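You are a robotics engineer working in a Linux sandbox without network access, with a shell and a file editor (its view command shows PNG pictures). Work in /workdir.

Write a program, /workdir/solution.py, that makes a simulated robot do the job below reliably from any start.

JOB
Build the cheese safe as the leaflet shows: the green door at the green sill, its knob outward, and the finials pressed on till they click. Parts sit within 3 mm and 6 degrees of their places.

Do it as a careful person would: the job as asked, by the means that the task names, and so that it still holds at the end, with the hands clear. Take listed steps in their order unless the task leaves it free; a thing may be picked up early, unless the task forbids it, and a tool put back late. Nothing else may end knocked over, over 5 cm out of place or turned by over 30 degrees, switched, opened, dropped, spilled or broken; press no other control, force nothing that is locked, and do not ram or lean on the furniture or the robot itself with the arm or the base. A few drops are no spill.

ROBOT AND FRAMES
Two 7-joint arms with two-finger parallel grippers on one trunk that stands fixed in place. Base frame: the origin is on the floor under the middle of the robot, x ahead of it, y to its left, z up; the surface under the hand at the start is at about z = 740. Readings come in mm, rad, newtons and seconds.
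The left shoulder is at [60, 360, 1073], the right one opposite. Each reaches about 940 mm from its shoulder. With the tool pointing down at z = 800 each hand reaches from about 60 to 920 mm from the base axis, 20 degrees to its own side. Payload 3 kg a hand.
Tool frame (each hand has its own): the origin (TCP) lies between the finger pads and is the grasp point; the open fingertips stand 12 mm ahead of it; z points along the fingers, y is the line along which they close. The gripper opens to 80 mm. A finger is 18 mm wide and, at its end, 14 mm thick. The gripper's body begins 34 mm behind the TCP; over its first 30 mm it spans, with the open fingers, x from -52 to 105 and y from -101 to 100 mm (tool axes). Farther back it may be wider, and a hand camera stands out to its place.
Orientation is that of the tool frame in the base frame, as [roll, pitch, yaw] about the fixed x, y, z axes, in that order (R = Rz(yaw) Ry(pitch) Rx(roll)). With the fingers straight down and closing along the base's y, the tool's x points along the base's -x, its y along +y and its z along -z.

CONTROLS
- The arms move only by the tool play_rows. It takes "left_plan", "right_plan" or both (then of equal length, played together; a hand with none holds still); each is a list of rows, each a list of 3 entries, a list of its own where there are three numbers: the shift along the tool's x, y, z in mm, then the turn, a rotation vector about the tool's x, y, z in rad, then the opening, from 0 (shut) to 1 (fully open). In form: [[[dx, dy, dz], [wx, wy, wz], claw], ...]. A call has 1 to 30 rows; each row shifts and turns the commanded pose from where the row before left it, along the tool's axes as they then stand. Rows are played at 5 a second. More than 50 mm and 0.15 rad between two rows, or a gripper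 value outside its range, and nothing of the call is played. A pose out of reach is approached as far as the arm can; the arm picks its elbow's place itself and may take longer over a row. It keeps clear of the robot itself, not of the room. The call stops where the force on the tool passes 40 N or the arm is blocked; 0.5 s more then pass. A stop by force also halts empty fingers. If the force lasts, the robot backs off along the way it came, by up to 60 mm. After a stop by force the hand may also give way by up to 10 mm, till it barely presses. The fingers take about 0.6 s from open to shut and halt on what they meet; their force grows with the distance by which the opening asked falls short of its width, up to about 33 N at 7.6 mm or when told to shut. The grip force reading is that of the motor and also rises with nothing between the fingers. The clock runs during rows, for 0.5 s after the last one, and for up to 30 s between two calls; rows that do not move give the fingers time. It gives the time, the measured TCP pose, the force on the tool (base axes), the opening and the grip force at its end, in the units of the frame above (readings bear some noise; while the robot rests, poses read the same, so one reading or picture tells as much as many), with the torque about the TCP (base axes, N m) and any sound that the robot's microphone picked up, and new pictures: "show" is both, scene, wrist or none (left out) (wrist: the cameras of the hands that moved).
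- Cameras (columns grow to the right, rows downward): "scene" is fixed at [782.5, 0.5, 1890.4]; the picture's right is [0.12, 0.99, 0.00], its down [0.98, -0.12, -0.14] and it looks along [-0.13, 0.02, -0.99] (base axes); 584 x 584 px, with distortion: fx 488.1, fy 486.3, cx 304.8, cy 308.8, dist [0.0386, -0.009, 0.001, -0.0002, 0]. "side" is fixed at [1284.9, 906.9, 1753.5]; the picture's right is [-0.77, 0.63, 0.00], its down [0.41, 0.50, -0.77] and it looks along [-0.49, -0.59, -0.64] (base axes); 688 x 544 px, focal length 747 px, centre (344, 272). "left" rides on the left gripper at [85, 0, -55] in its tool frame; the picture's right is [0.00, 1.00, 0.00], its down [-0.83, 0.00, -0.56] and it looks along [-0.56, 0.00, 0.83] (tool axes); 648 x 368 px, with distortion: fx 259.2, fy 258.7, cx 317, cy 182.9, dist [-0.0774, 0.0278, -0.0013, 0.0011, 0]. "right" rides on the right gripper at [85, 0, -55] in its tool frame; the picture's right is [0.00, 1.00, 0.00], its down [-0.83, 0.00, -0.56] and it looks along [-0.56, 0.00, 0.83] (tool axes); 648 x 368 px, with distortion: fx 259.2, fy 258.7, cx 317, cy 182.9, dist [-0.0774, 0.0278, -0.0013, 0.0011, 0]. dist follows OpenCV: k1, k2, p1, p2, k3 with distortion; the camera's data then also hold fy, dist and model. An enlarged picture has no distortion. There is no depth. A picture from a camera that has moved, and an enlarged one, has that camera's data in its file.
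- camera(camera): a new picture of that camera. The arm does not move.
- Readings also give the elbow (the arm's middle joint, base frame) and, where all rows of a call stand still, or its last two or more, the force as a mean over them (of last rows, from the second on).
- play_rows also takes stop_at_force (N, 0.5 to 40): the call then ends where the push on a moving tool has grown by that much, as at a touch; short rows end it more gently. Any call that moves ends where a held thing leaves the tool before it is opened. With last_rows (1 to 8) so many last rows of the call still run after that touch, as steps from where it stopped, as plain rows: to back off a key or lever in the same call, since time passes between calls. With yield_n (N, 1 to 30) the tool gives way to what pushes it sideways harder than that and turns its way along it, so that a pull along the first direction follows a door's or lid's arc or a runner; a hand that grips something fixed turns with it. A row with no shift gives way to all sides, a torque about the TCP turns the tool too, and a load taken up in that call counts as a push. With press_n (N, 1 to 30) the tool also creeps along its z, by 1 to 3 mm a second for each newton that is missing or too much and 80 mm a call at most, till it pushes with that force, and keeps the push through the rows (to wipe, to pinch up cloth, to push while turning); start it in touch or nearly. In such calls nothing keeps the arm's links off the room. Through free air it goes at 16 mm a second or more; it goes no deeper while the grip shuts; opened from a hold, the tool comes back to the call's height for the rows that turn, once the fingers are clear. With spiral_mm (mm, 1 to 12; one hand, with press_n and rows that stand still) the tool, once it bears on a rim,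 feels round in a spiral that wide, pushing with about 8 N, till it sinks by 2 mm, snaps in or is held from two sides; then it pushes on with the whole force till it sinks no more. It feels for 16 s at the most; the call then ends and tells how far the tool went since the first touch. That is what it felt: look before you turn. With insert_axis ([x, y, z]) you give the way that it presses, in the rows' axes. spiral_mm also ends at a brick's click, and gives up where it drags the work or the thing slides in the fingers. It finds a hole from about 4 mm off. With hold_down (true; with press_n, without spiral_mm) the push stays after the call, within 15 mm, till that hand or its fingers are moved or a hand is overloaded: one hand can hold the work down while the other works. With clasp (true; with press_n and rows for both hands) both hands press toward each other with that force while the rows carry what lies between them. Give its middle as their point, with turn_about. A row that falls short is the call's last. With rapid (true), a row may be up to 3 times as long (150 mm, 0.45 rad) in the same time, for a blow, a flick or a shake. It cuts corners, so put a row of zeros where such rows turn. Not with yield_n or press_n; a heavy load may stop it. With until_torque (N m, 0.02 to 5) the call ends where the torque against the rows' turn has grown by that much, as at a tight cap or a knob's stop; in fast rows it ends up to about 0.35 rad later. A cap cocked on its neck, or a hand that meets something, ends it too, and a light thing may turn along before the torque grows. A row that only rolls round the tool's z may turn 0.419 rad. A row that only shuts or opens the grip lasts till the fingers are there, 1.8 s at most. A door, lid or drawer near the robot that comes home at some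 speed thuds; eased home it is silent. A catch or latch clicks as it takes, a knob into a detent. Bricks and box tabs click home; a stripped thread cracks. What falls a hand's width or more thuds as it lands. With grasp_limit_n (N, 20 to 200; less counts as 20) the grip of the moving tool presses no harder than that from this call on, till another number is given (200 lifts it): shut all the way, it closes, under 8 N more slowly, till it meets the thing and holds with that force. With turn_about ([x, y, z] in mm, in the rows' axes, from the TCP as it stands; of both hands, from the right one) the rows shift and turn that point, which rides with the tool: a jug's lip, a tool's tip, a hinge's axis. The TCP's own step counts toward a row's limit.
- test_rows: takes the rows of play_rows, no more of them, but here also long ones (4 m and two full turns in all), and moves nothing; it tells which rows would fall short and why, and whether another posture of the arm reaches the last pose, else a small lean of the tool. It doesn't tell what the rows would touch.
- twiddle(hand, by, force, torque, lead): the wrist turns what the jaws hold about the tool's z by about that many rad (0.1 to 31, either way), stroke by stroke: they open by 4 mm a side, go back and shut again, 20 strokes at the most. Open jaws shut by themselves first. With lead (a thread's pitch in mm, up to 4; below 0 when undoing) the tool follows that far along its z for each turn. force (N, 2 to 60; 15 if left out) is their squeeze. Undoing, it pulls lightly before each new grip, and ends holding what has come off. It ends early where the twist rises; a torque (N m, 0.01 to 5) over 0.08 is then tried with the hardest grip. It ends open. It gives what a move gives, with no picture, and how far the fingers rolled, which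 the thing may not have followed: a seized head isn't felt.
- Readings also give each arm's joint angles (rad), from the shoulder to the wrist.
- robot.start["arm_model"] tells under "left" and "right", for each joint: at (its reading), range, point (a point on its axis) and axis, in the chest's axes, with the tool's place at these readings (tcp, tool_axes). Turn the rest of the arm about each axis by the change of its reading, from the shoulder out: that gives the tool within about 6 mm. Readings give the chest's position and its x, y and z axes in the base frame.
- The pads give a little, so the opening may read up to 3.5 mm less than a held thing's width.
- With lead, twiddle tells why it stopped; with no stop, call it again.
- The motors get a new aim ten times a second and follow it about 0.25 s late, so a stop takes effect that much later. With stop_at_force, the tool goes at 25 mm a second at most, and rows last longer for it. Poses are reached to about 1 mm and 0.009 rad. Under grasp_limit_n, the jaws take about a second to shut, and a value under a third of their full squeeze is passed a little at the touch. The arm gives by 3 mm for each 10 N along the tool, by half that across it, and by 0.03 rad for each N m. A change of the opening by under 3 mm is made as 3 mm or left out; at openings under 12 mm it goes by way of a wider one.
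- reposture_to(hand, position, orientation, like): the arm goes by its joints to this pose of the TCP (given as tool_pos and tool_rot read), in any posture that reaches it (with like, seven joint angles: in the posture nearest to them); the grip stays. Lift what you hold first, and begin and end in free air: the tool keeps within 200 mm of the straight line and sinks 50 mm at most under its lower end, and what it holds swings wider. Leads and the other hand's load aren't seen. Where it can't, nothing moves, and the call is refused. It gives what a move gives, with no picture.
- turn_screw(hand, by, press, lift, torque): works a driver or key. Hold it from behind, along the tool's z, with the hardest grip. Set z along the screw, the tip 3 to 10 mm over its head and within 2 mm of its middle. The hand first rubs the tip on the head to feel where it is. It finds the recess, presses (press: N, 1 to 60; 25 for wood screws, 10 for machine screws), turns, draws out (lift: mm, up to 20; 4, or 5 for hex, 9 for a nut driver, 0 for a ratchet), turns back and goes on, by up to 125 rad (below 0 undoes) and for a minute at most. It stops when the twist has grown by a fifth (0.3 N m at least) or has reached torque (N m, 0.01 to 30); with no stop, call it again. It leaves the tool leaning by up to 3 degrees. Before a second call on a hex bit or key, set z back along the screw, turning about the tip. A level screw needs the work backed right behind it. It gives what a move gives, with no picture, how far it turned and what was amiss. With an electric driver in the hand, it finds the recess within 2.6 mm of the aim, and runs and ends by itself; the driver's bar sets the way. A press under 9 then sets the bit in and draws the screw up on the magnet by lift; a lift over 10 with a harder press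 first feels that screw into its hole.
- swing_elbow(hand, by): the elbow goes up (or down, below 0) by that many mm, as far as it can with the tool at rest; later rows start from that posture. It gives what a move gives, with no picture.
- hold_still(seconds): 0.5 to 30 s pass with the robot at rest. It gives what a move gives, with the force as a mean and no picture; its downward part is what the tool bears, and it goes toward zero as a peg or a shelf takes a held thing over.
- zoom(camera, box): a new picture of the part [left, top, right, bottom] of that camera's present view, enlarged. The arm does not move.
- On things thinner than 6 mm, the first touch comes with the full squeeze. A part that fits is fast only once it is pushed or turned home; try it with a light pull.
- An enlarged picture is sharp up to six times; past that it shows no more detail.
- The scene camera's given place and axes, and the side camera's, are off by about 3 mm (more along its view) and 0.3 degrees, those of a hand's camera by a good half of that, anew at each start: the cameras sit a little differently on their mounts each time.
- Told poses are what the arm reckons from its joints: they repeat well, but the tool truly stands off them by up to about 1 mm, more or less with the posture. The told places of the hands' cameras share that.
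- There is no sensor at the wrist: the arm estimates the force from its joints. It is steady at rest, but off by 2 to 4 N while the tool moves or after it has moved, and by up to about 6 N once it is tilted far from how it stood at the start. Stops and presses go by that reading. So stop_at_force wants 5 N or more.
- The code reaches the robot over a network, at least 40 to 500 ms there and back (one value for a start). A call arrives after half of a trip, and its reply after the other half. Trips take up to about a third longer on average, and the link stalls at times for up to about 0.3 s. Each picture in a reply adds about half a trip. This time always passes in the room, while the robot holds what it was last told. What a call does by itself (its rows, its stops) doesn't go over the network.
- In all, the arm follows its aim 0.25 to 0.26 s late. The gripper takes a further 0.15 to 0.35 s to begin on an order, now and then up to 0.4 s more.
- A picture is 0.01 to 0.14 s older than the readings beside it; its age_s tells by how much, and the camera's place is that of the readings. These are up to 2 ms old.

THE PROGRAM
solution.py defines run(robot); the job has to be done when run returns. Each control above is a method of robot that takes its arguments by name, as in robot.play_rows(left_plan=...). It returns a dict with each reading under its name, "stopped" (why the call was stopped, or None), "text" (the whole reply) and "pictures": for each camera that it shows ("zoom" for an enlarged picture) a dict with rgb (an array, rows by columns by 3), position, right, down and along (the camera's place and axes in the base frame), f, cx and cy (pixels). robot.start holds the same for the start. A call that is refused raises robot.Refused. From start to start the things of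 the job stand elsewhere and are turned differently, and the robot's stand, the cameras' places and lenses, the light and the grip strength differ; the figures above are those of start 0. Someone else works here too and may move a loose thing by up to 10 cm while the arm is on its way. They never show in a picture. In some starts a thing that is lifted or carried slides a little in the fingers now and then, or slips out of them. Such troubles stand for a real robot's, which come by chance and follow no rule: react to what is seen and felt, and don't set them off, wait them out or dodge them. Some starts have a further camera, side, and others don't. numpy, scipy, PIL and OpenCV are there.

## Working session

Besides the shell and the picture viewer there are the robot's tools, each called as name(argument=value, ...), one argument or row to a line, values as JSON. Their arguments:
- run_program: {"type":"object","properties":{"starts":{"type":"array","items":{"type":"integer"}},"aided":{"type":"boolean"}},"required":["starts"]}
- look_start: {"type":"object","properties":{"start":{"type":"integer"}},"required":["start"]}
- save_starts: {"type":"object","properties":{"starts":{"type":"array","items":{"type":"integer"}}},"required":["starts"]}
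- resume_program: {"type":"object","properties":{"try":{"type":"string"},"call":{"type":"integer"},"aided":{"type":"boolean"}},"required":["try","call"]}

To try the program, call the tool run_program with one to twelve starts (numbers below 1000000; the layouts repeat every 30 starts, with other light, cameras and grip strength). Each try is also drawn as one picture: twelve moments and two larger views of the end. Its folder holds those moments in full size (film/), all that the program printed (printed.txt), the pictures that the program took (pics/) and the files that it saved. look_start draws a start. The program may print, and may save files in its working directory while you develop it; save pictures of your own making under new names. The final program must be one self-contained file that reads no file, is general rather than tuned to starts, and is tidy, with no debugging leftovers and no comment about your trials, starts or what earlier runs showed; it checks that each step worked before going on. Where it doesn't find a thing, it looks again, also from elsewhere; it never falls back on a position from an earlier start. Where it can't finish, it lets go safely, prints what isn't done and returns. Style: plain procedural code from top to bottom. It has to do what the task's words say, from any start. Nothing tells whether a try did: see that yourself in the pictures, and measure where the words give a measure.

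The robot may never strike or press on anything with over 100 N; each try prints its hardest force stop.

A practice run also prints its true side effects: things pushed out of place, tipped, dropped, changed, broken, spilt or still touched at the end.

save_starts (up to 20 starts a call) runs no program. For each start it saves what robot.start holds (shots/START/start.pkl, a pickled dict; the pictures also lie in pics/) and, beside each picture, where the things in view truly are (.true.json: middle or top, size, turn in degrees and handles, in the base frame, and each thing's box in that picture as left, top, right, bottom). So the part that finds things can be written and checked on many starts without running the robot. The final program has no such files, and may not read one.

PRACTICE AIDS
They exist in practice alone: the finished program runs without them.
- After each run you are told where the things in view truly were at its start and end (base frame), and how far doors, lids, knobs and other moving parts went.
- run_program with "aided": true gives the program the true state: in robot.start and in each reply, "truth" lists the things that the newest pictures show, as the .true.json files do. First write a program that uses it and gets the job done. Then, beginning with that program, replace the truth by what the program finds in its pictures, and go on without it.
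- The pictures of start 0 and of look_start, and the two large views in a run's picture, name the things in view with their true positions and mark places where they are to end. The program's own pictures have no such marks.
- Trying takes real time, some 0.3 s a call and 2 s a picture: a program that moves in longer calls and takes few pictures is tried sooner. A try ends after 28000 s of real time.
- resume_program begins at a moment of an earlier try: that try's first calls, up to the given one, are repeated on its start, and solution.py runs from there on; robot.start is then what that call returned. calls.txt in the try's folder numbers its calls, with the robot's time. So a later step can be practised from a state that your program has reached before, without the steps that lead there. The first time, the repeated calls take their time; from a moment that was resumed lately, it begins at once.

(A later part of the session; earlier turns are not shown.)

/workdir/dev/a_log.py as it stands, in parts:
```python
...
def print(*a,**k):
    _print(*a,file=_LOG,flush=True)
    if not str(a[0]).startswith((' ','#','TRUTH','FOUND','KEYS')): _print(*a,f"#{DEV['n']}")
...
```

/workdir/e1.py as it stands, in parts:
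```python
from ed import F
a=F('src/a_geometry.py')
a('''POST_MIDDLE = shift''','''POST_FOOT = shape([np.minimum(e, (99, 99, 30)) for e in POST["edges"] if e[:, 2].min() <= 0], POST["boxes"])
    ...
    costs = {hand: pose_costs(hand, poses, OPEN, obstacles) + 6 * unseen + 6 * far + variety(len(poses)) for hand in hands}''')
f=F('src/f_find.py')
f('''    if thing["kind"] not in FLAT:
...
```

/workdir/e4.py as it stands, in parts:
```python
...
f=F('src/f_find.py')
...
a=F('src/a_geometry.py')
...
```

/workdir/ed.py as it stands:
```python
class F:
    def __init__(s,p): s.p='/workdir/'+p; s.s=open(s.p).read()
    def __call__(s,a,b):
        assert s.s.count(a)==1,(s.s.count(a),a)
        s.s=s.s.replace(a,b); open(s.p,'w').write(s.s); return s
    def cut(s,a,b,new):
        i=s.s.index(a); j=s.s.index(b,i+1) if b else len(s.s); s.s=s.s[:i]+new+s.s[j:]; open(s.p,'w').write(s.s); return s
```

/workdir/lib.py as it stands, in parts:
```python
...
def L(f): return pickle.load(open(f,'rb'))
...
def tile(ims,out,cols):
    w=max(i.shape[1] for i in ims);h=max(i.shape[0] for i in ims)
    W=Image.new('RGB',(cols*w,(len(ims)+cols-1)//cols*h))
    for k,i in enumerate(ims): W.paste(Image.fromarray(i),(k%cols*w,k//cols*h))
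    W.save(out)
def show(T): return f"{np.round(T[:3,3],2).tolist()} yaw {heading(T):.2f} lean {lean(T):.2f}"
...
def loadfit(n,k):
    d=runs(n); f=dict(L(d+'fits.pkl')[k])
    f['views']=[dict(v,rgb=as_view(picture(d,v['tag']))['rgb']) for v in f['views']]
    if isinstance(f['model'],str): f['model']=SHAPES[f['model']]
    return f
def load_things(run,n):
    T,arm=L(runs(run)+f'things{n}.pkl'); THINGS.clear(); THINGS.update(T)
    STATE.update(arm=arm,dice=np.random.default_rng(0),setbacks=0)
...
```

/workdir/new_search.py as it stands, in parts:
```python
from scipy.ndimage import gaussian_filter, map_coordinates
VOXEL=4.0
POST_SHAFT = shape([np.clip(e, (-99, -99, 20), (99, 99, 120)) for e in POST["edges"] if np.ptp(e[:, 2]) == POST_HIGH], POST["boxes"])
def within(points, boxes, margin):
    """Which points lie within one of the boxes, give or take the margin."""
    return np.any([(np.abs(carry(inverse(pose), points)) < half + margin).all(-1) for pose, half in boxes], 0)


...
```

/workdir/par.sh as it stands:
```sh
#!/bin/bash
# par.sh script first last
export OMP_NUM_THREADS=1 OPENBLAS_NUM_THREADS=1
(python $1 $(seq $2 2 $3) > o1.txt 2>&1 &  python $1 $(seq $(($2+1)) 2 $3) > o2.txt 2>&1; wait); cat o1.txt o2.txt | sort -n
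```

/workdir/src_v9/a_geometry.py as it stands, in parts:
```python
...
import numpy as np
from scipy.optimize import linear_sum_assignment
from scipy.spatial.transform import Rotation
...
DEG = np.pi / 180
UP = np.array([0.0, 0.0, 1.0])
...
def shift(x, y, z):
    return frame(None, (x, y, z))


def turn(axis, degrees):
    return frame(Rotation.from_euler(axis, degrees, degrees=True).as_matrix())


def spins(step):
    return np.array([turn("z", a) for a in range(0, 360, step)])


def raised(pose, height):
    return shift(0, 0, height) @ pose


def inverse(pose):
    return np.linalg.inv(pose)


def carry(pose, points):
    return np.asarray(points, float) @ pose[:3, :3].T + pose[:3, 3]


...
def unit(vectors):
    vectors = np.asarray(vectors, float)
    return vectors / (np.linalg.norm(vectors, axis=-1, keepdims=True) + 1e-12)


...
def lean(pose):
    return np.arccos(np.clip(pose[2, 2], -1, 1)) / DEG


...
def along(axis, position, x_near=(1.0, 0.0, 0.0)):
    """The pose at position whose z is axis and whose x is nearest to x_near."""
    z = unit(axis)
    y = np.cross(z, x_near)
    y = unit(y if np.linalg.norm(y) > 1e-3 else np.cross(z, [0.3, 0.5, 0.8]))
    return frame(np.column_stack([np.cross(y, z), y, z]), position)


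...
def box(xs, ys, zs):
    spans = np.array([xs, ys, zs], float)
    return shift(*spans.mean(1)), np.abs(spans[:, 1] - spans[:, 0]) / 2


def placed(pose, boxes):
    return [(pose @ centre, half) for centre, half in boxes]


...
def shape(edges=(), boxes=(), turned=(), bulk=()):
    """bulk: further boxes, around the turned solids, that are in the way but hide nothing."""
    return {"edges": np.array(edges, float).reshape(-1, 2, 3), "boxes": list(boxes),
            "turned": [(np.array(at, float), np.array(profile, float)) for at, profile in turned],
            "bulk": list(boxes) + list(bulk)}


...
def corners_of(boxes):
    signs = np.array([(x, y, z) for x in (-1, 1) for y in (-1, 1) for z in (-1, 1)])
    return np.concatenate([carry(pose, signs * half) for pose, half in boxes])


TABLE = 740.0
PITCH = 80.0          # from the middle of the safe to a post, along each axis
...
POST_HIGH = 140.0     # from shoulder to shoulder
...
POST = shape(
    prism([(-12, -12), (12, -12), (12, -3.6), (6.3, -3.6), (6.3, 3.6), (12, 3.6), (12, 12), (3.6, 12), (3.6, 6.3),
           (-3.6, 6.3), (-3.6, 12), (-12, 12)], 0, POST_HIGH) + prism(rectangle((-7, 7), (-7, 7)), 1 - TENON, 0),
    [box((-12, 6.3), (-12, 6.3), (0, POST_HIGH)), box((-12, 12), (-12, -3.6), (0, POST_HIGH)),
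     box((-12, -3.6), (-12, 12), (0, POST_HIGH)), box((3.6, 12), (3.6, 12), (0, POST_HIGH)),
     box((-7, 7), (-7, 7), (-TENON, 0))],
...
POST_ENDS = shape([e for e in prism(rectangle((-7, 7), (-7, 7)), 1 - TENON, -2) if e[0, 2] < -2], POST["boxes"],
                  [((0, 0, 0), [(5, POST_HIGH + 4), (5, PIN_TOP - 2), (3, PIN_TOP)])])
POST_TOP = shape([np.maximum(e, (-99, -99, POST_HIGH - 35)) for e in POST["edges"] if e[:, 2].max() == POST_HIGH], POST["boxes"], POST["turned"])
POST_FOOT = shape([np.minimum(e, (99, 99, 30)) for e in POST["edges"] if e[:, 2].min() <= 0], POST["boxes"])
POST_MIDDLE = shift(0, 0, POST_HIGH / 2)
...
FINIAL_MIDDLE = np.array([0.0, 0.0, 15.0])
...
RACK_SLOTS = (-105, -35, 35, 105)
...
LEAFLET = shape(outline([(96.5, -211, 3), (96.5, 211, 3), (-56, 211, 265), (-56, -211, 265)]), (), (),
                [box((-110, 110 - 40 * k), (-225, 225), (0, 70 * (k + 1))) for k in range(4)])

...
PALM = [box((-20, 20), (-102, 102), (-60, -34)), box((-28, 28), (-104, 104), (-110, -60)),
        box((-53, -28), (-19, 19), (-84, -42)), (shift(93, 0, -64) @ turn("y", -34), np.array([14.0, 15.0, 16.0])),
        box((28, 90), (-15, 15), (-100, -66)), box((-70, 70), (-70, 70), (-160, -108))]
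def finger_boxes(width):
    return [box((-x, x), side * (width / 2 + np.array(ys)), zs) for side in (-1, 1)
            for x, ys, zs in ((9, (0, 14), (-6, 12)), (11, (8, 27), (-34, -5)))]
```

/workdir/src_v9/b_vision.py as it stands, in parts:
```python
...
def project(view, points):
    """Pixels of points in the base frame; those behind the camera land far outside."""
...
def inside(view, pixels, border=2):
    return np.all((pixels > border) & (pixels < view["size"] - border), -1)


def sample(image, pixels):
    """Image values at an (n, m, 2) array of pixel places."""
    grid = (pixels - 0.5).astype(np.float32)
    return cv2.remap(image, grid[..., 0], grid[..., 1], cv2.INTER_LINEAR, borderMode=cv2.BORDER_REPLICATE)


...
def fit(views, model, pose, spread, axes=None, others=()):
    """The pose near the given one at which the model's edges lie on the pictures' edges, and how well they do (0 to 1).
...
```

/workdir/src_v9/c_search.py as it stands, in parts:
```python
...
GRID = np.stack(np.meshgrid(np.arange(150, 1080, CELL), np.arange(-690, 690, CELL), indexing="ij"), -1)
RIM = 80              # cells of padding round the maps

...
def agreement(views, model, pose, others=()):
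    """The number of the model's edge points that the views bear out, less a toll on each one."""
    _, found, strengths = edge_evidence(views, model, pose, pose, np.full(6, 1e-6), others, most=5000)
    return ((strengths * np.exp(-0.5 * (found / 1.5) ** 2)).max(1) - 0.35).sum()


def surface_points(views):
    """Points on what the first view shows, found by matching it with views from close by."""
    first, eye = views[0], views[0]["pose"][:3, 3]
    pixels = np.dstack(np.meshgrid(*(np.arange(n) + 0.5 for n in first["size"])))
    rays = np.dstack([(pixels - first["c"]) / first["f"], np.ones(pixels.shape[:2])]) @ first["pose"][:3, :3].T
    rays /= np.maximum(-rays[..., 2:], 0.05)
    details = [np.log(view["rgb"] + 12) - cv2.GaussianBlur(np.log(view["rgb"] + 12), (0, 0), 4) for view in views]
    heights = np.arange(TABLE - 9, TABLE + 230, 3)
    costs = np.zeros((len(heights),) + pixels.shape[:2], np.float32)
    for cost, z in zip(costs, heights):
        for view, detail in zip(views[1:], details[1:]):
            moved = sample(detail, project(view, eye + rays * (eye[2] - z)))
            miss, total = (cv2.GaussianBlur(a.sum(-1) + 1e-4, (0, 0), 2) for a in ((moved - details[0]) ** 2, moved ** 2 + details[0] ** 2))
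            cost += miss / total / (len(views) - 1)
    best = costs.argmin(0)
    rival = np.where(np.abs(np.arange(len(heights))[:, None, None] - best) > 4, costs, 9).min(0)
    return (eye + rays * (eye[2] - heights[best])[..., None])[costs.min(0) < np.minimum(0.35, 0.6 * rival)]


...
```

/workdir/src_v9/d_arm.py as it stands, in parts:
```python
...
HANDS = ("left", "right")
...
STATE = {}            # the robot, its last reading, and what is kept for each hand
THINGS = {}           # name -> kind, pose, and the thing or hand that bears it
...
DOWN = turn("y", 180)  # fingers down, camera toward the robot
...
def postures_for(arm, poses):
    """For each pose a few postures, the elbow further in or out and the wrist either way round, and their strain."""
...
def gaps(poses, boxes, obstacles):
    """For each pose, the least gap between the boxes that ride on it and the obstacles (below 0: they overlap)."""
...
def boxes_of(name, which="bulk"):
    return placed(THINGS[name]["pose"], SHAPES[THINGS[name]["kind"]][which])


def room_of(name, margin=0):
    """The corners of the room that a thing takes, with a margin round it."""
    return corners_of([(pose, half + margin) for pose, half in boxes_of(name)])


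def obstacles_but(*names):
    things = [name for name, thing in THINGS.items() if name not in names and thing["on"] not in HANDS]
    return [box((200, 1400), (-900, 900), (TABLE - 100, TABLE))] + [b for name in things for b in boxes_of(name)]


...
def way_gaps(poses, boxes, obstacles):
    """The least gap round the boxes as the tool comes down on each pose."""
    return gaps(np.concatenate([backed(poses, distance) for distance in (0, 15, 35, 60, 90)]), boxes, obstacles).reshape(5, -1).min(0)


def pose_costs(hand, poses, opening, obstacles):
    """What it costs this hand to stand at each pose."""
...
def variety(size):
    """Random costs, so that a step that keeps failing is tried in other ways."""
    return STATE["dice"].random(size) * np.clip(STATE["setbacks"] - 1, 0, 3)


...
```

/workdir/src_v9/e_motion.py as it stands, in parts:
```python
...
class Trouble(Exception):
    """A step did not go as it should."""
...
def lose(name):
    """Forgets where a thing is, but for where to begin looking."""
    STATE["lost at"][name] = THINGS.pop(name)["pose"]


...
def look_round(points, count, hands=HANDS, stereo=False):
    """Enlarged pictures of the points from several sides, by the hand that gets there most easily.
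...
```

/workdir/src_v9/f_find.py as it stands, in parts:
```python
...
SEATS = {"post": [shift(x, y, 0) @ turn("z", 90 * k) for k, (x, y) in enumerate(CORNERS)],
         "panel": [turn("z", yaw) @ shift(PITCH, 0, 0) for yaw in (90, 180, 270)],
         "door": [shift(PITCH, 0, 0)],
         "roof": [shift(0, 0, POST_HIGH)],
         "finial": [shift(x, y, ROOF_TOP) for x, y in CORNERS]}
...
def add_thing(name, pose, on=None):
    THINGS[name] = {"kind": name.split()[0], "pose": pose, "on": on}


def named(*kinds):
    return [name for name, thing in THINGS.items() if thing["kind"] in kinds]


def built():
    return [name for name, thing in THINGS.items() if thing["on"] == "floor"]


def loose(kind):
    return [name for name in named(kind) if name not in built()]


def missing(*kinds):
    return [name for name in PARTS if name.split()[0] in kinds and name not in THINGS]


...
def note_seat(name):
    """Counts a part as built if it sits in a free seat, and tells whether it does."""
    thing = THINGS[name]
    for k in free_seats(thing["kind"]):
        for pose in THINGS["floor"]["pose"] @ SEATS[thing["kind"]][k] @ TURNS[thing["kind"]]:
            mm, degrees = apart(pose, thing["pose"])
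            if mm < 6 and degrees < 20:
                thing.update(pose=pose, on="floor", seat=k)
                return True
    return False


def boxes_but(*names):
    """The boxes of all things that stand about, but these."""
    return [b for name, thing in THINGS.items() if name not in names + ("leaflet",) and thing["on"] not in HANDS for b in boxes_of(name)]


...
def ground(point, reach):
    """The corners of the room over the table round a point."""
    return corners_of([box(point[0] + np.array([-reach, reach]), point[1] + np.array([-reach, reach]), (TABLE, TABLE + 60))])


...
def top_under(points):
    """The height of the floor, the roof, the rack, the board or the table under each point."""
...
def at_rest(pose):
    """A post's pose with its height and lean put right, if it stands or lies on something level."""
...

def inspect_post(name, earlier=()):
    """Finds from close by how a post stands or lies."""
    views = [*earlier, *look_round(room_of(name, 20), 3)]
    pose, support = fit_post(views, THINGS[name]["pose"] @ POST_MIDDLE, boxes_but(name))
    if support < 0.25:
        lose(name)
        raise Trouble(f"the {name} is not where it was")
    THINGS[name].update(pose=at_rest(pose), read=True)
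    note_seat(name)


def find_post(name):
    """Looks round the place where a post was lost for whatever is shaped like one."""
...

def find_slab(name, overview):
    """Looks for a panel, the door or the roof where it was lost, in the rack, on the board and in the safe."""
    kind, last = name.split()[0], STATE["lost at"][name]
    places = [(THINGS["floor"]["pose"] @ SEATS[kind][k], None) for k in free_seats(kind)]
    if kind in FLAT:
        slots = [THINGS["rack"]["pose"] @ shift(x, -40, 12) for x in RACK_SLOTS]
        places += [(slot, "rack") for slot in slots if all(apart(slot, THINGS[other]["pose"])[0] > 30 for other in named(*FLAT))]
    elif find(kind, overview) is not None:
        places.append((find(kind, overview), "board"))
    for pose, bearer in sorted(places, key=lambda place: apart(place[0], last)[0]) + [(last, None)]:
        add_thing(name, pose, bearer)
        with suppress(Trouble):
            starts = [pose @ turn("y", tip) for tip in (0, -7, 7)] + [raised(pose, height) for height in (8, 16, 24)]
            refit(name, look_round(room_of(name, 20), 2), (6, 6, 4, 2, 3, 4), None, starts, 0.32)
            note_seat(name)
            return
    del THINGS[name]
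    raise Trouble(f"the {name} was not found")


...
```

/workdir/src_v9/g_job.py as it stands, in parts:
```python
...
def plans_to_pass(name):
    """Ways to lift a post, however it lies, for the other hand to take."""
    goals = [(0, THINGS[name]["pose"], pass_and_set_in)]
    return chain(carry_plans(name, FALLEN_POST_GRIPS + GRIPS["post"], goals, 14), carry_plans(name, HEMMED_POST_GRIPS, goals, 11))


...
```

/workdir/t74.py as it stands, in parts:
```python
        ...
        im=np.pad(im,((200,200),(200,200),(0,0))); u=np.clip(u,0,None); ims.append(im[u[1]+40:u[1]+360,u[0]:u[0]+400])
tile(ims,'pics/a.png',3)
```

```bash
cd /workdir && python - <<'E'
from ed import F
g=F('src/a_geometry.py')
g('from scipy.optimize','from scipy.ndimage import gaussian_filter, map_coordinates\nfrom scipy.optimize')
g('POST_TOP = ','POST_SHAFT = shape([np.clip(e, (-99, -99, 20), (99, 99, 120)) for e in POST["edges"] if np.ptp(e[:, 2]) == POST_HIGH], POST["boxes"])\nPOST_TOP = ')
g('''[box((-110, 110 - 40 * k), (-225, 225), (0, 70 * (k + 1))) for k in range(4)])''',
'''placed(shift(96.5, 0, 3) @ turn("y", -30.2), [box((-40, 4), (-220, 220), (-6, 318))])
                + [box((-110, 60 - 41 * k), (-220, 220), (0, 70 * (k + 1))) for k in range(4)])''')
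g('''TABLE = 740.0''','''def within(points, boxes, margin=0):
    """Which points lie within one of the boxes or the margin round it."""
    return np.any([(np.abs(carry(inverse(pose), points)) < half + margin).all(-1) for pose, half in boxes], 0)


TABLE = 740.0''')
s=open('src/c_search.py').read()
s=s[:s.index('def surface_points')]+'''def surface_seen(views):
    """For each pixel of the first view the point that it shows, found by matching it with views from close by; else NaN."""
    first, eye = views[0], views[0]["pose"][:3, 3]
    pixels = np.dstack(np.meshgrid(*(np.arange(n) + 0.5 for n in first["size"])))
    rays = np.dstack([(pixels - first["c"]) / first["f"], np.ones(pixels.shape[:2])]) @ first["pose"][:3, :3].T
    rays /= np.maximum(-rays[..., 2:], 0.05)
    details = [np.log(view["rgb"] + 12) - cv2.GaussianBlur(np.log(view["rgb"] + 12), (0, 0), 4) for view in views]
    heights = np.arange(TABLE - 9, TABLE + 230, 3)
    costs = np.zeros((len(heights),) + pixels.shape[:2], np.float32)
    for cost, z in zip(costs, heights):
        for view, detail in zip(views[1:], details[1:]):
            moved = sample(detail, project(view, eye + rays * (eye[2] - z)))
            miss, total = (cv2.GaussianBlur(a.sum(-1) + 1e-4, (0, 0), 2) for a in ((moved - details[0]) ** 2, moved ** 2 + details[0] ** 2))
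            cost += miss / total / (len(views) - 1)
    best = costs.argmin(0)
    rival = np.where(np.abs(np.arange(len(heights))[:, None, None] - best) > 4, costs, 9).min(0)
    return eye + rays * np.where(costs.min(0) < np.minimum(0.35, 0.6 * rival), eye[2] - heights[best], np.nan)[..., None]


def thin_matter(views, surfaces, grid, boxes):
    """How surely each point of the grid lies within a thin thing other than the boxes; below 0 where the views look through it."""
    solid = np.zeros(grid.shape[:3])
    for view, surface in zip(views, surfaces):
        eye, pixels = view["pose"][:3, 3], project(view, grid)
        columns, rows = np.moveaxis(np.clip(pixels, 0, view["size"] - 1).astype(int), -1, 0)
        behind = np.linalg.norm(grid - eye, axis=-1) - np.linalg.norm(surface - eye, axis=-1)[rows, columns]
        solid += inside(view, pixels) * np.where(behind < 0, -1, (behind < 26) & ~within(surface, boxes, 4)[rows, columns]) / 1.5
    solid[solid > -1] -= 3 * within(grid[solid > -1], boxes)
    solid = np.clip(solid, -1, 1)
    return gaussian_filter(solid, 1.5) - 0.6 * gaussian_filter(solid, 5)


def bars_in(views, surfaces, middle, boxes):
    """Yields poses at the middles of post-sized bars near the middle, z along them; the clearest first."""
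    corner, dice = np.array([middle[0] - 300, middle[1] - 300, TABLE - 12]), np.random.default_rng(0)
    grid = corner + VOXEL * np.moveaxis(np.indices((150, 150, 60)), 0, -1)
    matter = thin_matter(views, surfaces, grid, boxes)
    points, steps = grid[matter > 0.55], np.array([*range(-72, 73, 8), -108, -100, 100, 108])[:, None]

    def score(pairs):
        line = pairs.mean(1, keepdims=True) + unit(pairs[:, :1] - pairs[:, 1:]) * steps
        values = map_coordinates(matter, np.moveaxis(line - corner, -1, 0) / VOXEL, order=1, cval=-0.4)
        return values[:, :-4].mean(1) - 0.3 * np.maximum(values[:, -4:], 0).mean(1)

    while len(points):
        pairs = points[dice.integers(len(points), size=(200000, 2))]
        pairs = pairs[np.argsort(np.abs(np.linalg.norm(pairs[:, 1] - pairs[:, 0], axis=1) - 90) // 45, kind="stable")[:8000]]
        for size in np.geomspace(6, 1, 30):
            slides = dice.normal(size=(len(pairs), 1, 1)) * unit(pairs[:, :1] - pairs[:, 1:])
            moved = pairs + size * (slides + dice.normal(size=pairs.shape) / 2)
            pairs = np.where((score(moved) > score(pairs))[:, None, None], moved, pairs)
            pairs = pairs[np.argsort(-score(pairs))[:300]]
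        bar = along(pairs[0, 1] - pairs[0, 0], pairs[0].mean(0), UP)
        points = points[~within(points, [(bar, np.array([20, 20, 100]))])]
        yield bar


def fit_post(views, middle, others):
    """The pose of a post whose middle is near the given pose, whichever way round it is, and how many edge points bear it out."""
    shafts = [fit(views, POST_SHAFT, middle @ spin @ inverse(POST_MIDDLE), (6, 6, 0, 4, 4, 17), middle, others)[0] for spin in spins(30)]
    poses = []
    for shaft in sorted(shafts, key=lambda pose: -agreement(views, POST_SHAFT, pose, others))[:4]:
        for way in (np.eye(4), shift(0, 0, POST_HIGH) @ turn("z", 90) @ turn("x", 180)):
            start = max((shaft @ shift(0, 0, z) @ way for z in range(-36, 37, 2)), key=lambda pose: agreement(views, POST_ENDS, pose, others))
            poses.append(fit(views, POST, start, (3, 3, 3, 2, 2, 6), start @ POST_MIDDLE, others)[0])
    best = max(poses, key=lambda pose: agreement(views, POST, pose, others) + 3 * agreement(views, POST_ENDS, pose, others))
    return best, agreement(views, POST, best, others)
'''
s=s.replace('RIM = 80 ','VOXEL = 4.0\nRIM = 80 ')
open('src/c_search.py','w').write(s)
g=F('src/f_find.py')
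g.cut('def inspect_post','def find_slab','''def inspect_post(name, earlier):
    """Finds from close by how a post stands or lies."""
    views = earlier + look_round(room_of(name, 20), 3)
    pose, score = fit_post(views, THINGS[name]["pose"] @ POST_MIDDLE, boxes_but(name))
    if score < 60:
        lose(name)
    else:
        THINGS[name].update(pose=at_rest(pose), read=True)
        note_seat(name)


def find_posts(last):
    """Looks round the pose at which a post was lost for whatever is shaped like one, and for posts that it has knocked."""
    middle = (last @ POST_MIDDLE)[:3, 3] + (variety(3) - variety(3)) * 60
    views = look_round(ground(middle, 190), 3, stereo=True)
    views, surfaces = views[::3], [surface_seen(views[k:k + 3]) for k in (0, 3, 6)]
    for name in named("post"):
        pose, others = THINGS[name]["pose"], boxes_but(name)
        if np.linalg.norm((pose[:3, 3] - middle)[:2]) < 220:
            if agreement(views, POST, fit(views, POST, pose, (4, 4, 2, 0, 0, 3), None, others)[0], others) < 20:
                lose(name)
    names = missing("post")
    for name in names:
        bars = [last @ POST_MIDDLE, *islice(bars_in(views, surfaces, middle, obstacles_but()), 4)]
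        pose, score = max((fit_post(views, bar, boxes_but()) for bar in bars), key=lambda found: found[1])
        if score < 30:
            break
        add_thing(name, pose)
    for name in names:
        if name in THINGS:
            inspect_post(name, views)


''')
g('''            if mm < 6 and degrees < 20:''','''            if mm < 6 and degrees < 20 and lean(thing["pose"]) < 8:''')
E
grep -n "find_post\|inspect_post\|surface_points\|unexplained" src/*.py dev/*.py
```

```text
src/f_find.py:212:def inspect_post(name, earlier):
src/f_find.py:223:def find_posts(last):
src/f_find.py:242:            inspect_post(name, views)
src/g_job.py:603:        find_post(name)
```

```bash
cd /workdir && python - <<'E'
from ed import F
g=F('src/g_job.py')
g('''    name = STATE.pop("in work", None)
    if name in THINGS and name not in built():
        lose(name)
''','''    in_work = STATE.pop("in work", None)
    for name in loose(*SEATS):
        if name == in_work or (name in named("post") and THINGS[name]["on"] is None):
            lose(name)
''')
g('''    for name in missing("post"):
        find_post(name)
''','''    for name in missing("post"):
        if name not in THINGS:
            find_posts(STATE["lost at"][name])
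    if missing("post"):
        raise Trouble("a post was not found")
''')
g=F('src/f_find.py')
g('''def loose(kind):
    return [name for name in named(kind) if''','''def loose(*kinds):
    return [name for name in named(*kinds) if''')
g=F('dev/c_diag.py')
g('s{s:.2f} mid','a{s:.0f} mid')
E
cat > t76.py <<'E'
from lib import *
import sys,os
S=L('postset.pkl')
for k in map(int,sys.argv[1:]):
    s=S[k]
    try: load_things(s['run'],s['rnd'])
    except EOFError: continue
    views=loadfit(s['run'],s['fit'])['views'][::3]; surfaces=[]; t=time.time()
    for v,P in zip(views,L(f"clouds/{s['run']}_{s['fit']}.pkl")):
        A=np.full((v['size'][1],v['size'][0],3),np.nan); u=project(v,P).astype(int); A[u[:,1],u[:,0]]=P; surfaces.append(A)
    for n in named('post'):
        P=THINGS[n]['pose']
        if THINGS[n]['on'] is None or np.linalg.norm((P[:3,3]-s['lost'])[:2])<220 and agreement(views,POST,fit(views,POST,P,(4,4,2,0,0,3),None,boxes_but(n))[0],boxes_but(n))<20: del THINGS[n]
    o=[]
    for n in missing('post'):
        P,sc=max((fit_post(views,b,boxes_but()) for b in islice(bars_in(views,surfaces,s['lost'],obstacles_but()),4)),key=lambda f:f[1])
        loc=min((carry(inverse(P),p[:3])-[0,0,78] for p in s['posts']),key=np.linalg.norm)
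        o.append(f"a{sc:.0f}({np.hypot(*loc[:2]):.0f},{loc[2]:.0f},t{lean(P):.0f})")
        if sc<30: break
        add_thing(n,at_rest(P)); note_seat(n)
    pickle.dump((dict(THINGS),STATE['arm']),open(f'clouds/scene{k}.pkl','wb'))
    for n in loose('post'):
        if THINGS[n]['on'] is None:
            p=next(plans_to_pass(n),None); o.append('NONE' if p is None else f"c{p['cost']:.0f}")
    print(k,' '.join(o),end=' |\n',flush=True)
E
./par.sh t76.py 0 57 | tr '\n' ' '
```

```text
Still running in the background as job /tmp/bash_jobs.1000/7e70059cef50 (pid 12342).
```

```bash
cd /workdir && grep -v "^    fit[0-9]\|grooves\|find " runs/039_start34/log.txt | grep -A14 "slipped" | cut -c1-330 | head -24; ls runs/039_start34/*.pkl
```

```text
Taking stock again: the finial 1 slipped out of the fingers
      true#363 finial [653, 8, 752] 40 t90
    green 0.72 [651.0, 12.0, 755.0]
    green 0.56 [651.0, 18.0, 767.0]
    green 0.45 [336.0, -45.0, 785.0]
    green 0.03 [630.0, 6.0, 931.0]
TRUTH at stock floor [528, -60, 752] 94; post [603, 24, 842] -176; post [613, -135, 842] 94; post [443, 15, 842] -87; post [454, -145, 842] 4; door [615, -55, 833] 94; panel [524, 19, 833] 3; panel [533, -140, 833] 4; panel [448, -65, 833] 94; roof [528, -60, 931] 94; finial [653, 8, 752] 40 t90; finial [688, 176, 768] 91; finia
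FOUND floor [527.3, -58.7, 764.0] y3.3 l0.0; rack [569.1, -343.2, 740.0] y0.0 l0.0; board [570.1, 204.0, 740.0] y1.4 l0.0; leaflet [300.6, 269.0, 740.0] y0.0 l0.0; finial 2 [686.7, 295.1, 752.0] y0.0 l0.0; finial 3 [688.2, 235.0, 752.0] y0.0 l0.0; finial 4 [689.5, 175.2, 752.0] y0.0 l0.0; finial 1 [651.0, 12.0, 740.0] y0.0 l0.0
    finial_in [112, 113] [687.0, 295.0, 767.0] ([685.9, 295.6, 767.4], [-0.0, 0.0, 1.0])
    finial_in [114, 115] [688.0, 235.0, 767.0] ([687.9, 235.9, 766.6], [-0.03, -0.0, 1.0])
    finial_in [116, 117] [690.0, 175.0, 767.0] ([689.1, 175.7, 766.8], [-0.0, -0.0, 1.0])
    finial_in [118, 119] [651.0, 12.0, 755.0] ([653.6, 7.3, 749.5], [0.64, -0.77, -0.01])
#403 t870 plan finial 2: left c1.0 to set_in [452.0, -143.0] h17 tilt 0/0 yaw -30/-27 q[0.1, 0.2, 0.0, 1.7, -0.0, 1.1, -0.4] w24
      true#412 finial [451, -142, 1005] 95
    #418 l [452.2, -145.1, 948.6] F[-0.5, -0.5, 0.0] w22.7 {'stop_at_force': 8} | stopped in row 4 (left hand): TOUCH
runs/039_start34/calls.pkl
runs/039_start34/fits.pkl
runs/039_start34/things1.pkl
runs/039_start34/things2.pkl
runs/039_start34/things3.pkl
runs/039_start34/things4.pkl
runs/039_start34/things5.pkl
runs/039_start34/things6.pkl
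runs/039_start34/things7.pkl
```

View /workdir/runs/039_start34/film.png

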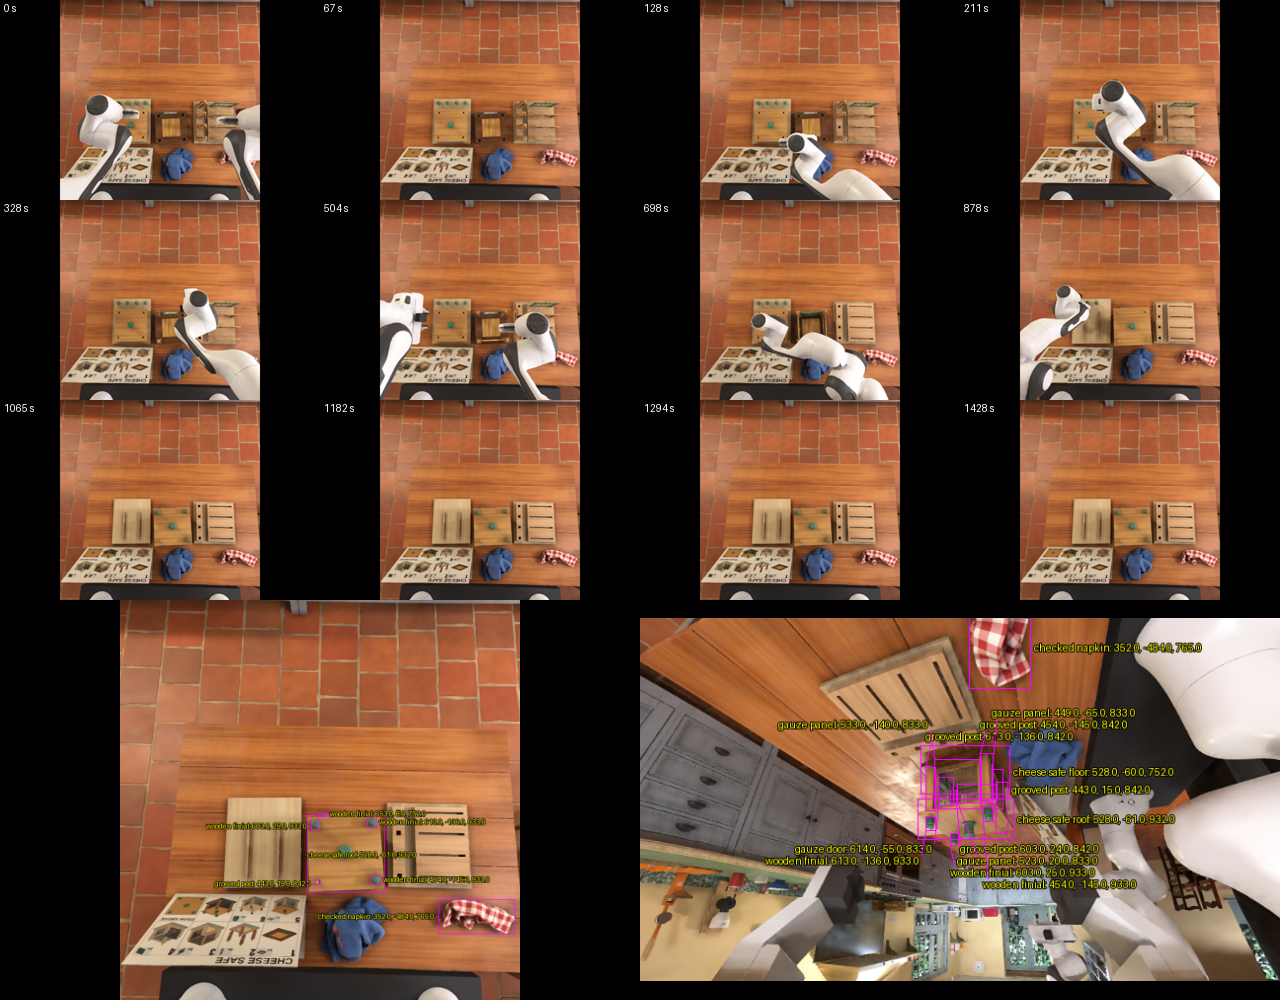

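```bash
cd /workdir && cat /tmp/bash_jobs.1000/7e70059cef50/stdout; cat > t77.py <<'E'
from lib import *
load_things('039_start34',7); name='finial 1'; print(show(THINGS[name]['pose']))
ob=obstacles_but(name); c=carry(THINGS[name]['pose'],FINIAL_MIDDLE)
R=[]
for az in range(0,360,15):
  for t in range(0,76,7):
    for spin in range(0,360,15):
        R.append((az,t,spin,shift(*c)@shift(0,0,5)@turn('z',az)@turn('y',t)@turn('z',spin-az)@DOWN))
P=np.array([r[3] for r in R])
g=np.minimum(way_gaps(P,PALM,ob),way_gaps(P,finger_boxes(45),ob)+3)
print('free',(g>3).sum())
for h in HANDS:
    post,cs=postures_for(STATE['arm'][h],P[g>3]); cost=pose_costs(h,P,45,ob)
    print(h,'reach',np.isfinite(cs).any(1).sum(),'ok',np.isfinite(cost).sum(),[(R[k][:3],round(cost[k],1),round(P[k][2,1],2)) for k in np.argsort(cost)[:14] if np.isfinite(cost[k])])
E
python t77.py | sed 's/np.float64//g'
```

```text
free 0
left reach 0 ok 0 []
right reach 0 ok 0 []
```

```bash
cd /workdir && python - <<'E'
from ed import F
g=F('src/c_search.py')
g('''        pairs = pairs[np.argsort(np.abs(np.linalg.norm(pairs[:, 1] - pairs[:, 0], axis=1) - 90) // 45, kind="stable")[:8000]]
''','''        pairs = pairs[np.abs(np.linalg.norm(pairs[:, 1] - pairs[:, 0], axis=1) - 90) < 45][:8000]
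        if not len(pairs):
            return
''')
E
cat >> t77.py <<'E'
for t in (0,14,21,28,35,42,49,56,63):
    k=[i for i,r in enumerate(R) if r[:3]==(0,t,0)][0]; k2=[i for i,r in enumerate(R) if r[:3]==(0,t,180)][0]
    print(t,[(round(P[j][0,2],2),round(gaps(P[j][None],PALM,ob)[0]),round(way_gaps(P[j][None],PALM,ob)[0]),round(way_gaps(P[j][None],finger_boxes(45),ob)[0])) for j in (k,k2)])
print([(n,show(t['pose'])) for n,t in THINGS.items() if n in('floor','door','roof')])
E
python t77.py | sed 's/np.float64//g'
```

```text
[642.18, 21.65, 752.0] yaw 0.00 lean 90.00
free 0
left reach 0 ok 0 []
right reach 0 ok 0 []
0 [((0.0), -34, -36, 5), ((-0.0), -34, -36, 5)]
14 [((-0.24), -23, -25, 3), ((-0.24), -16, -19, 3)]
21 [((-0.36), -16, -25, 3), ((-0.36), 1, -12, 3)]
28 [((-0.47), -15, -18, 2), ((-0.47), 9, -5, 2)]
35 [((-0.57), -12, -15, 2), ((-0.57), -3, -3, 2)]
42 [((-0.67), -6, -16, 2), ((-0.67), -15, -15, 2)]
49 [((-0.75), 5, -5, 2), ((-0.75), -27, -27, 2)]
56 [((-0.83), -3, -3, 3), ((-0.83), -38, -38, 3)]
63 [((-0.89), -11, -11, 4), ((-0.89), -53, -53, 4)]
[('floor', '[527.82, -59.44, 764.0] yaw 3.31 lean 0.00'), ('roof', '[527.82, -59.44, 904.0] yaw 3.31 lean 0.00'), ('door', '[607.68, -54.83, 764.0] yaw 3.31 lean 0.00')]
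```

```bash
cd /workdir && cat >> lib.py <<'E'
def plan_view(extra=(),scale=0.6):
    im=np.full((int(700*scale),int(1100*scale),3),235,np.uint8)
    px=lambda P: np.rint(np.stack([550-P[:,1],950-P[:,0]],1)*scale).astype(np.int32)
    bs=[(b,n) for n in THINGS for b in boxes_of(n)]+[(b,'hand') for b in extra]
    for b,n in sorted(bs,key=lambda x:corners_of([x[0]])[:,2].max()):
        C=corners_of([b]); h=int(np.clip(220-(C[:,2].max()-740)*.9,20,255)); hull=cv2.convexHull(px(C))
        if n=='hand': cv2.polylines(im,[hull],True,(0,0,255),1); continue
        col=(255,60,60) if THINGS[n]['on'] is None and n.startswith(('post','finial')) else (h,h,h)
        cv2.fillConvexPoly(im,hull,col); cv2.polylines(im,[hull],True,(0,0,0),1)
    return im
def load_scene(k):
    T,arm=L(f'/workdir/clouds/scene{k}.pkl'); THINGS.clear(); THINGS.update(T); STATE.update(arm=arm,dice=np.random.default_rng(0),setbacks=0)
E
sed -i 's/^S=L/S=L/' t76.py; (python t76.py $(seq 3 4 57) > o1.txt 2>&1 &  python t76.py $(seq 5 4 57) > o2.txt 2>&1; wait); cat o1.txt o2.txt | sort -n | tr '\n' ' '
```

```text
3 a221(1,0,t90) c7 | 5 a171(1,-1,t90) a1(115,206,t85) NONE | 11 a200(0,-0,t90) c5 | 13 a233(1,-0,t90) a166(1,1,t90) c9 c5 | 15 a151(1,0,t0) c1 | 17 a187(0,0,t0) c0 | 19 a112(1,-1,t89) NONE | 21 a199(1,-0,t89) a120(1,-0,t89) c5 c6 | 23 a173(2,1,t89) a98(2,-1,t12) c5 c1 | 25 a136(0,-1,t12) c0 | 27 a120(1,1,t0) c0 | 29 a150(1,0,t90) NONE | 31 a179(1,0,t0) a9(116,-125,t84) c0 | 33 a108(1,-1,t0) c0 | 35 a105(3,0,t20) c1 | 37 a145(3,2,t1) c0 | 39 a56(37,99,t90) c13 | 41 a99(1,0,t90) NONE | 43 a52(3,2,t91) NONE | 45 a195(1,0,t0) c0 | 47 a153(1,0,t24) a138(1,0,t12) c3 c3 | 49 a83(3,-9,t156) a-1(110,242,t94) c5 | 51 a192(1,0,t24) a99(1,0,t12) c2 c3 | 53 a227(2,-0,t34) a95(1,0,t12) c3 c1 | 55 a182(2,0,t18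) c2 | 57 a149(1,0,t0) c0 | 
```

```bash
cd /workdir && cat > t78.py <<'E'
from lib import *
import sys
ims=[]
for k in sys.argv[1:]:
    load_scene(k); im=plan_view(); cv2.putText(im,k,(5,25),0,1,(0,0,0),2); ims.append(im)
tile(ims,'pics/a.png',2)
E
python t78.py 0 5 18 29 41 46
```

```text
(no output)
```

View /workdir/pics/a.png

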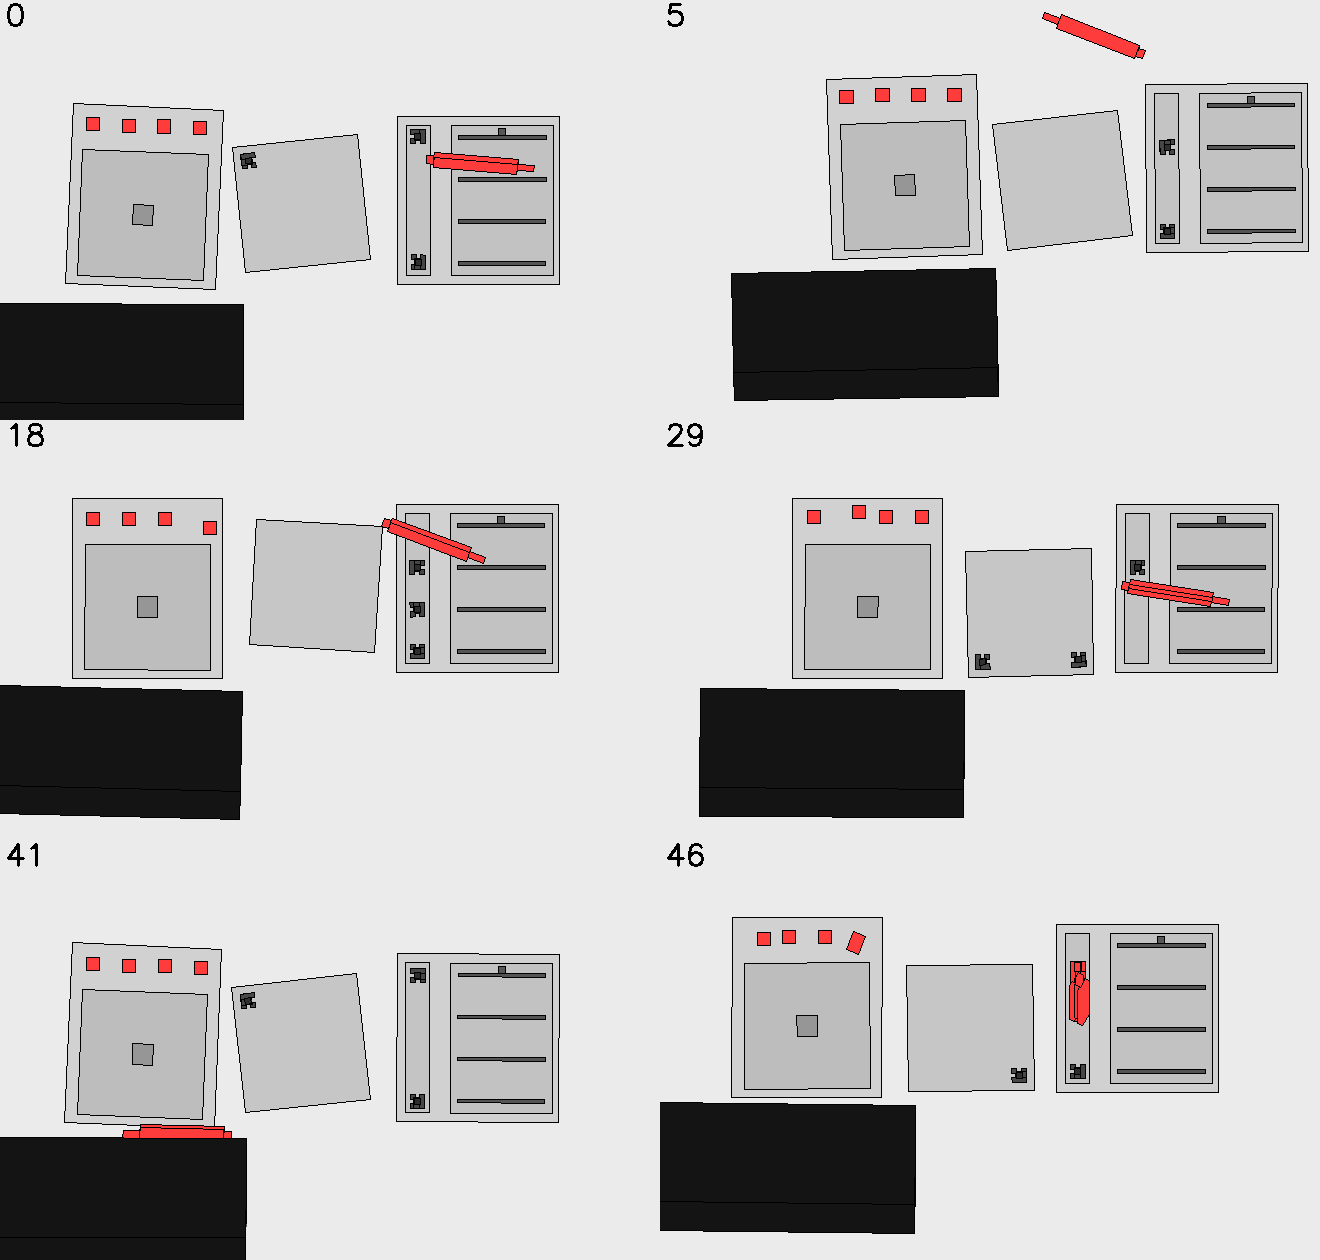

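```bash
cd /workdir && cat > mc.py <<'E'
from lib import *
import sys
SC=[0,2,6,10,18,23,27,32,33,34,36,38,39,40,45,46,52,53,55,57]
def arrange(order,seats,done):
    """done posts in the safe, the next fallen, the rest in the rack"""
    for j,(s,k) in enumerate(zip(order,seats)):
        n=f'post {j+1}'
        if j<done: add_thing(n,THINGS['floor']['pose']@SEATS['post'][k],'floor'); THINGS[n]['seat']=k
        elif j>done: add_thing(n,THINGS['rack']['pose']@shift(RACK_SLOTS[s],100,26),'rack')
        else: THINGS.pop(n,None)
def sample_post(i):
    rng=np.random.default_rng(i); load_scene(SC[i%len(SC)])
    order,seats,done=rng.permutation(4),rng.permutation(4),rng.integers(4); arrange(order,seats,done)
    a=carry(THINGS['rack']['pose'],(RACK_SLOTS[order[done]],100,26)); b=(THINGS['floor']['pose']@SEATS['post'][seats[done]])[:3,3]
    ob=obstacles_but()
    for _ in range(999):
        u=np.clip(rng.uniform(-.3,1.3),0,1); foot=a+(b-a)*u+rng.normal(size=3)*15; th=rng.uniform(0,360)*DEG; d=np.array([np.cos(th),np.sin(th),0])
        mid=foot+d*rng.uniform(40,150); th+=rng.normal()*.3; d=np.array([np.cos(th),np.sin(th),0])*rng.choice([1,1,1,-1])
        ss=np.arange(-70,71,7); pts=mid+d*ss[:,None]; pts[:,2]=800; top=np.max([top_under(pts+np.cross(d,UP)*e) for e in (-11,0,11)],0)
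        best=min(((np.max(top-m*ss)),m) for m in np.linspace(-.3,.3,61)); 
        P=along(d+UP*best[1],(mid[0],mid[1],best[0]+12),UP)@turn('z',90*rng.integers(4))@inverse(POST_MIDDLE)
        if gaps(raised(P,1.5)[None],POST['bulk'],ob)[0]>0 and mid[0]>430-200*(abs(mid[1]-a[1])<60): break
    name=f'post {done+1}'; add_thing(name,P); return name,seats,done
def solvable(i,way):
    name,seats,done=sample_post(i); rest=[n for n in named('post') if THINGS[n]['on']=='rack']; free=list(seats[done:])
    for step in range(len(rest)+1):
        for sb in (0,4):
            STATE['setbacks']=sb
            if sb and step<len(rest): continue
            p=next(way(name),None)
            if p: return step+sb*10,p
        if step<len(rest):
            k=free.pop(); add_thing(rest[step],THINGS['floor']['pose']@SEATS['post'][k],'floor'); THINGS[rest[step]]['seat']=k
    return None,None
if __name__=='__main__':
    for i in map(int,sys.argv[1:]):
        t=time.time(); st,p=solvable(i,plans_to_pass); print(i,'NONE' if p is None else f"{st}c{p['cost']:.0f}",f'{time.time()-t:.0f}s |',flush=True)
E
timeout 570 ./par.sh mc.py 0 139 | tr '\n' ' '
```

```text
0 0c5 2s | 1 0c10 1s | 2 0c6 1s | 3 0c5 2s | 4 0c5 1s | 5 0c6 1s | 6 0c6 1s | 7 NONE 5s | 8 0c6 1s | 9 0c10 1s | 10 0c5 1s | 11 0c7 1s | 12 0c10 1s | 13 0c5 1s | 14 0c5 2s | 15 1c7 2s | 16 0c6 1s | 17 0c6 1s | 18 0c10 1s | 19 NONE 9s | 20 0c5 1s | 21 NONE 7s | 22 2c5 5s | 23 0c5 1s | 24 0c6 2s | 25 0c6 2s | 26 NONE 6s | 27 2c9 5s | 28 0c5 1s | 29 0c5 1s | 30 NONE 8s | 31 1c6 3s | 32 0c5 1s | 33 0c5 2s | 34 0c6 1s | 35 NONE 5s | 36 0c5 1s | 37 NONE 7s | 38 0c7 1s | 39 2c8 5s | 40 0c8 1s | 41 NONE 5s | 42 1c8 6s | 43 0c5 3s | 44 0c7 1s | 45 NONE 4s | 46 0c12 1s | 47 0c5 2s | 48 0c5 2s | 49 0c6 1s | 50 0c5 1s | 51 0c5 1s | 52 0c9 1s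 | 53 0c5 1s | 54 NONE 4s | 55 0c6 1s | 56 1c6 3s | 57 0c5 2s | 58 0c5 2s | 59 0c6 3s | 60 0c9 1s | 61 0c5 1s | 62 1c5 4s | 63 0c9 1s | 64 NONE 4s | 65 0c9 1s | 66 0c5 2s | 67 0c5 1s | 68 0c5 1s | 69 1c6 3s | 70 1c6 3s | 71 0c9 1s | 72 0c5 1s | 73 0c5 1s | 74 0c9 1s | 75 0c5 1s | 76 0c6 1s | 77 0c9 1s | 78 0c5 2s | 79 0c5 1s | 80 0c5 1s | 81 0c9 1s | 82 40c13 4s | 83 42c10 12s | 84 40c7 4s | 85 0c9 1s | 86 0c5 1s | 87 NONE 6s | 88 0c5 1s | 89 0c5 2s | 90 0c5 1s | 91 0c9 1s | 92 0c9 1s | 93 0c6 1s | 94 0c5 1s | 95 0c9 1s | 96 1c7 3s | 97 NONE 5s | 98 0c9 1s | 99 0c6 1s | 100 0c5 2s | 101 0c9 1s | 102 0c5 1s | 103 0c5 1s | 104 0c5 2s | 105 0c9 1s | 106 0c5 2s | 107 0c5 1s | 108 0c5 1s | 109 0c8 1s | 110 0c6 3s | 111 0c5 1s | 112 0c5 1s | 113 0c5 1s | 114 1c6 3s | 115 40c13 3s | 116 0c10 1s | 117 NONE 4s | 118 0c8 1s | 119 0c5 2s | 120 1c6 5s | 121 0c6 1s | 122 0c7 1s | 123 0c5 2s | 124 0c5 2s | 125 1c5 4s | 126 0c6 1s | 127 NONE 4s | 128 0c5 1s | 129 0c9 1s | 130 0c9 1s | 131 0c5 2s | 132 0c8 2s | 133 0c5 2s | 134 NONE 4s | 135 NONE 9s | 136 0c5 2s | 137 0c6 1s | 138 0c5 1s | 139 0c5 2s | 
```

```bash
cd /workdir && cat > t79.py <<'E'
from mc import *
ims=[]
for k in sys.argv[1:]:
    sample_post(int(k)); im=plan_view(scale=.4); cv2.putText(im,k,(5,25),0,1,(0,0,0),2); ims.append(im[:250,40:])
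tile(ims,'pics/a.png',4)
E
python t79.py 7 19 21 26 30 35 37 41 45 54 64 87 97 117 127 134 135 82 83 84
```

```text
(no output)
```

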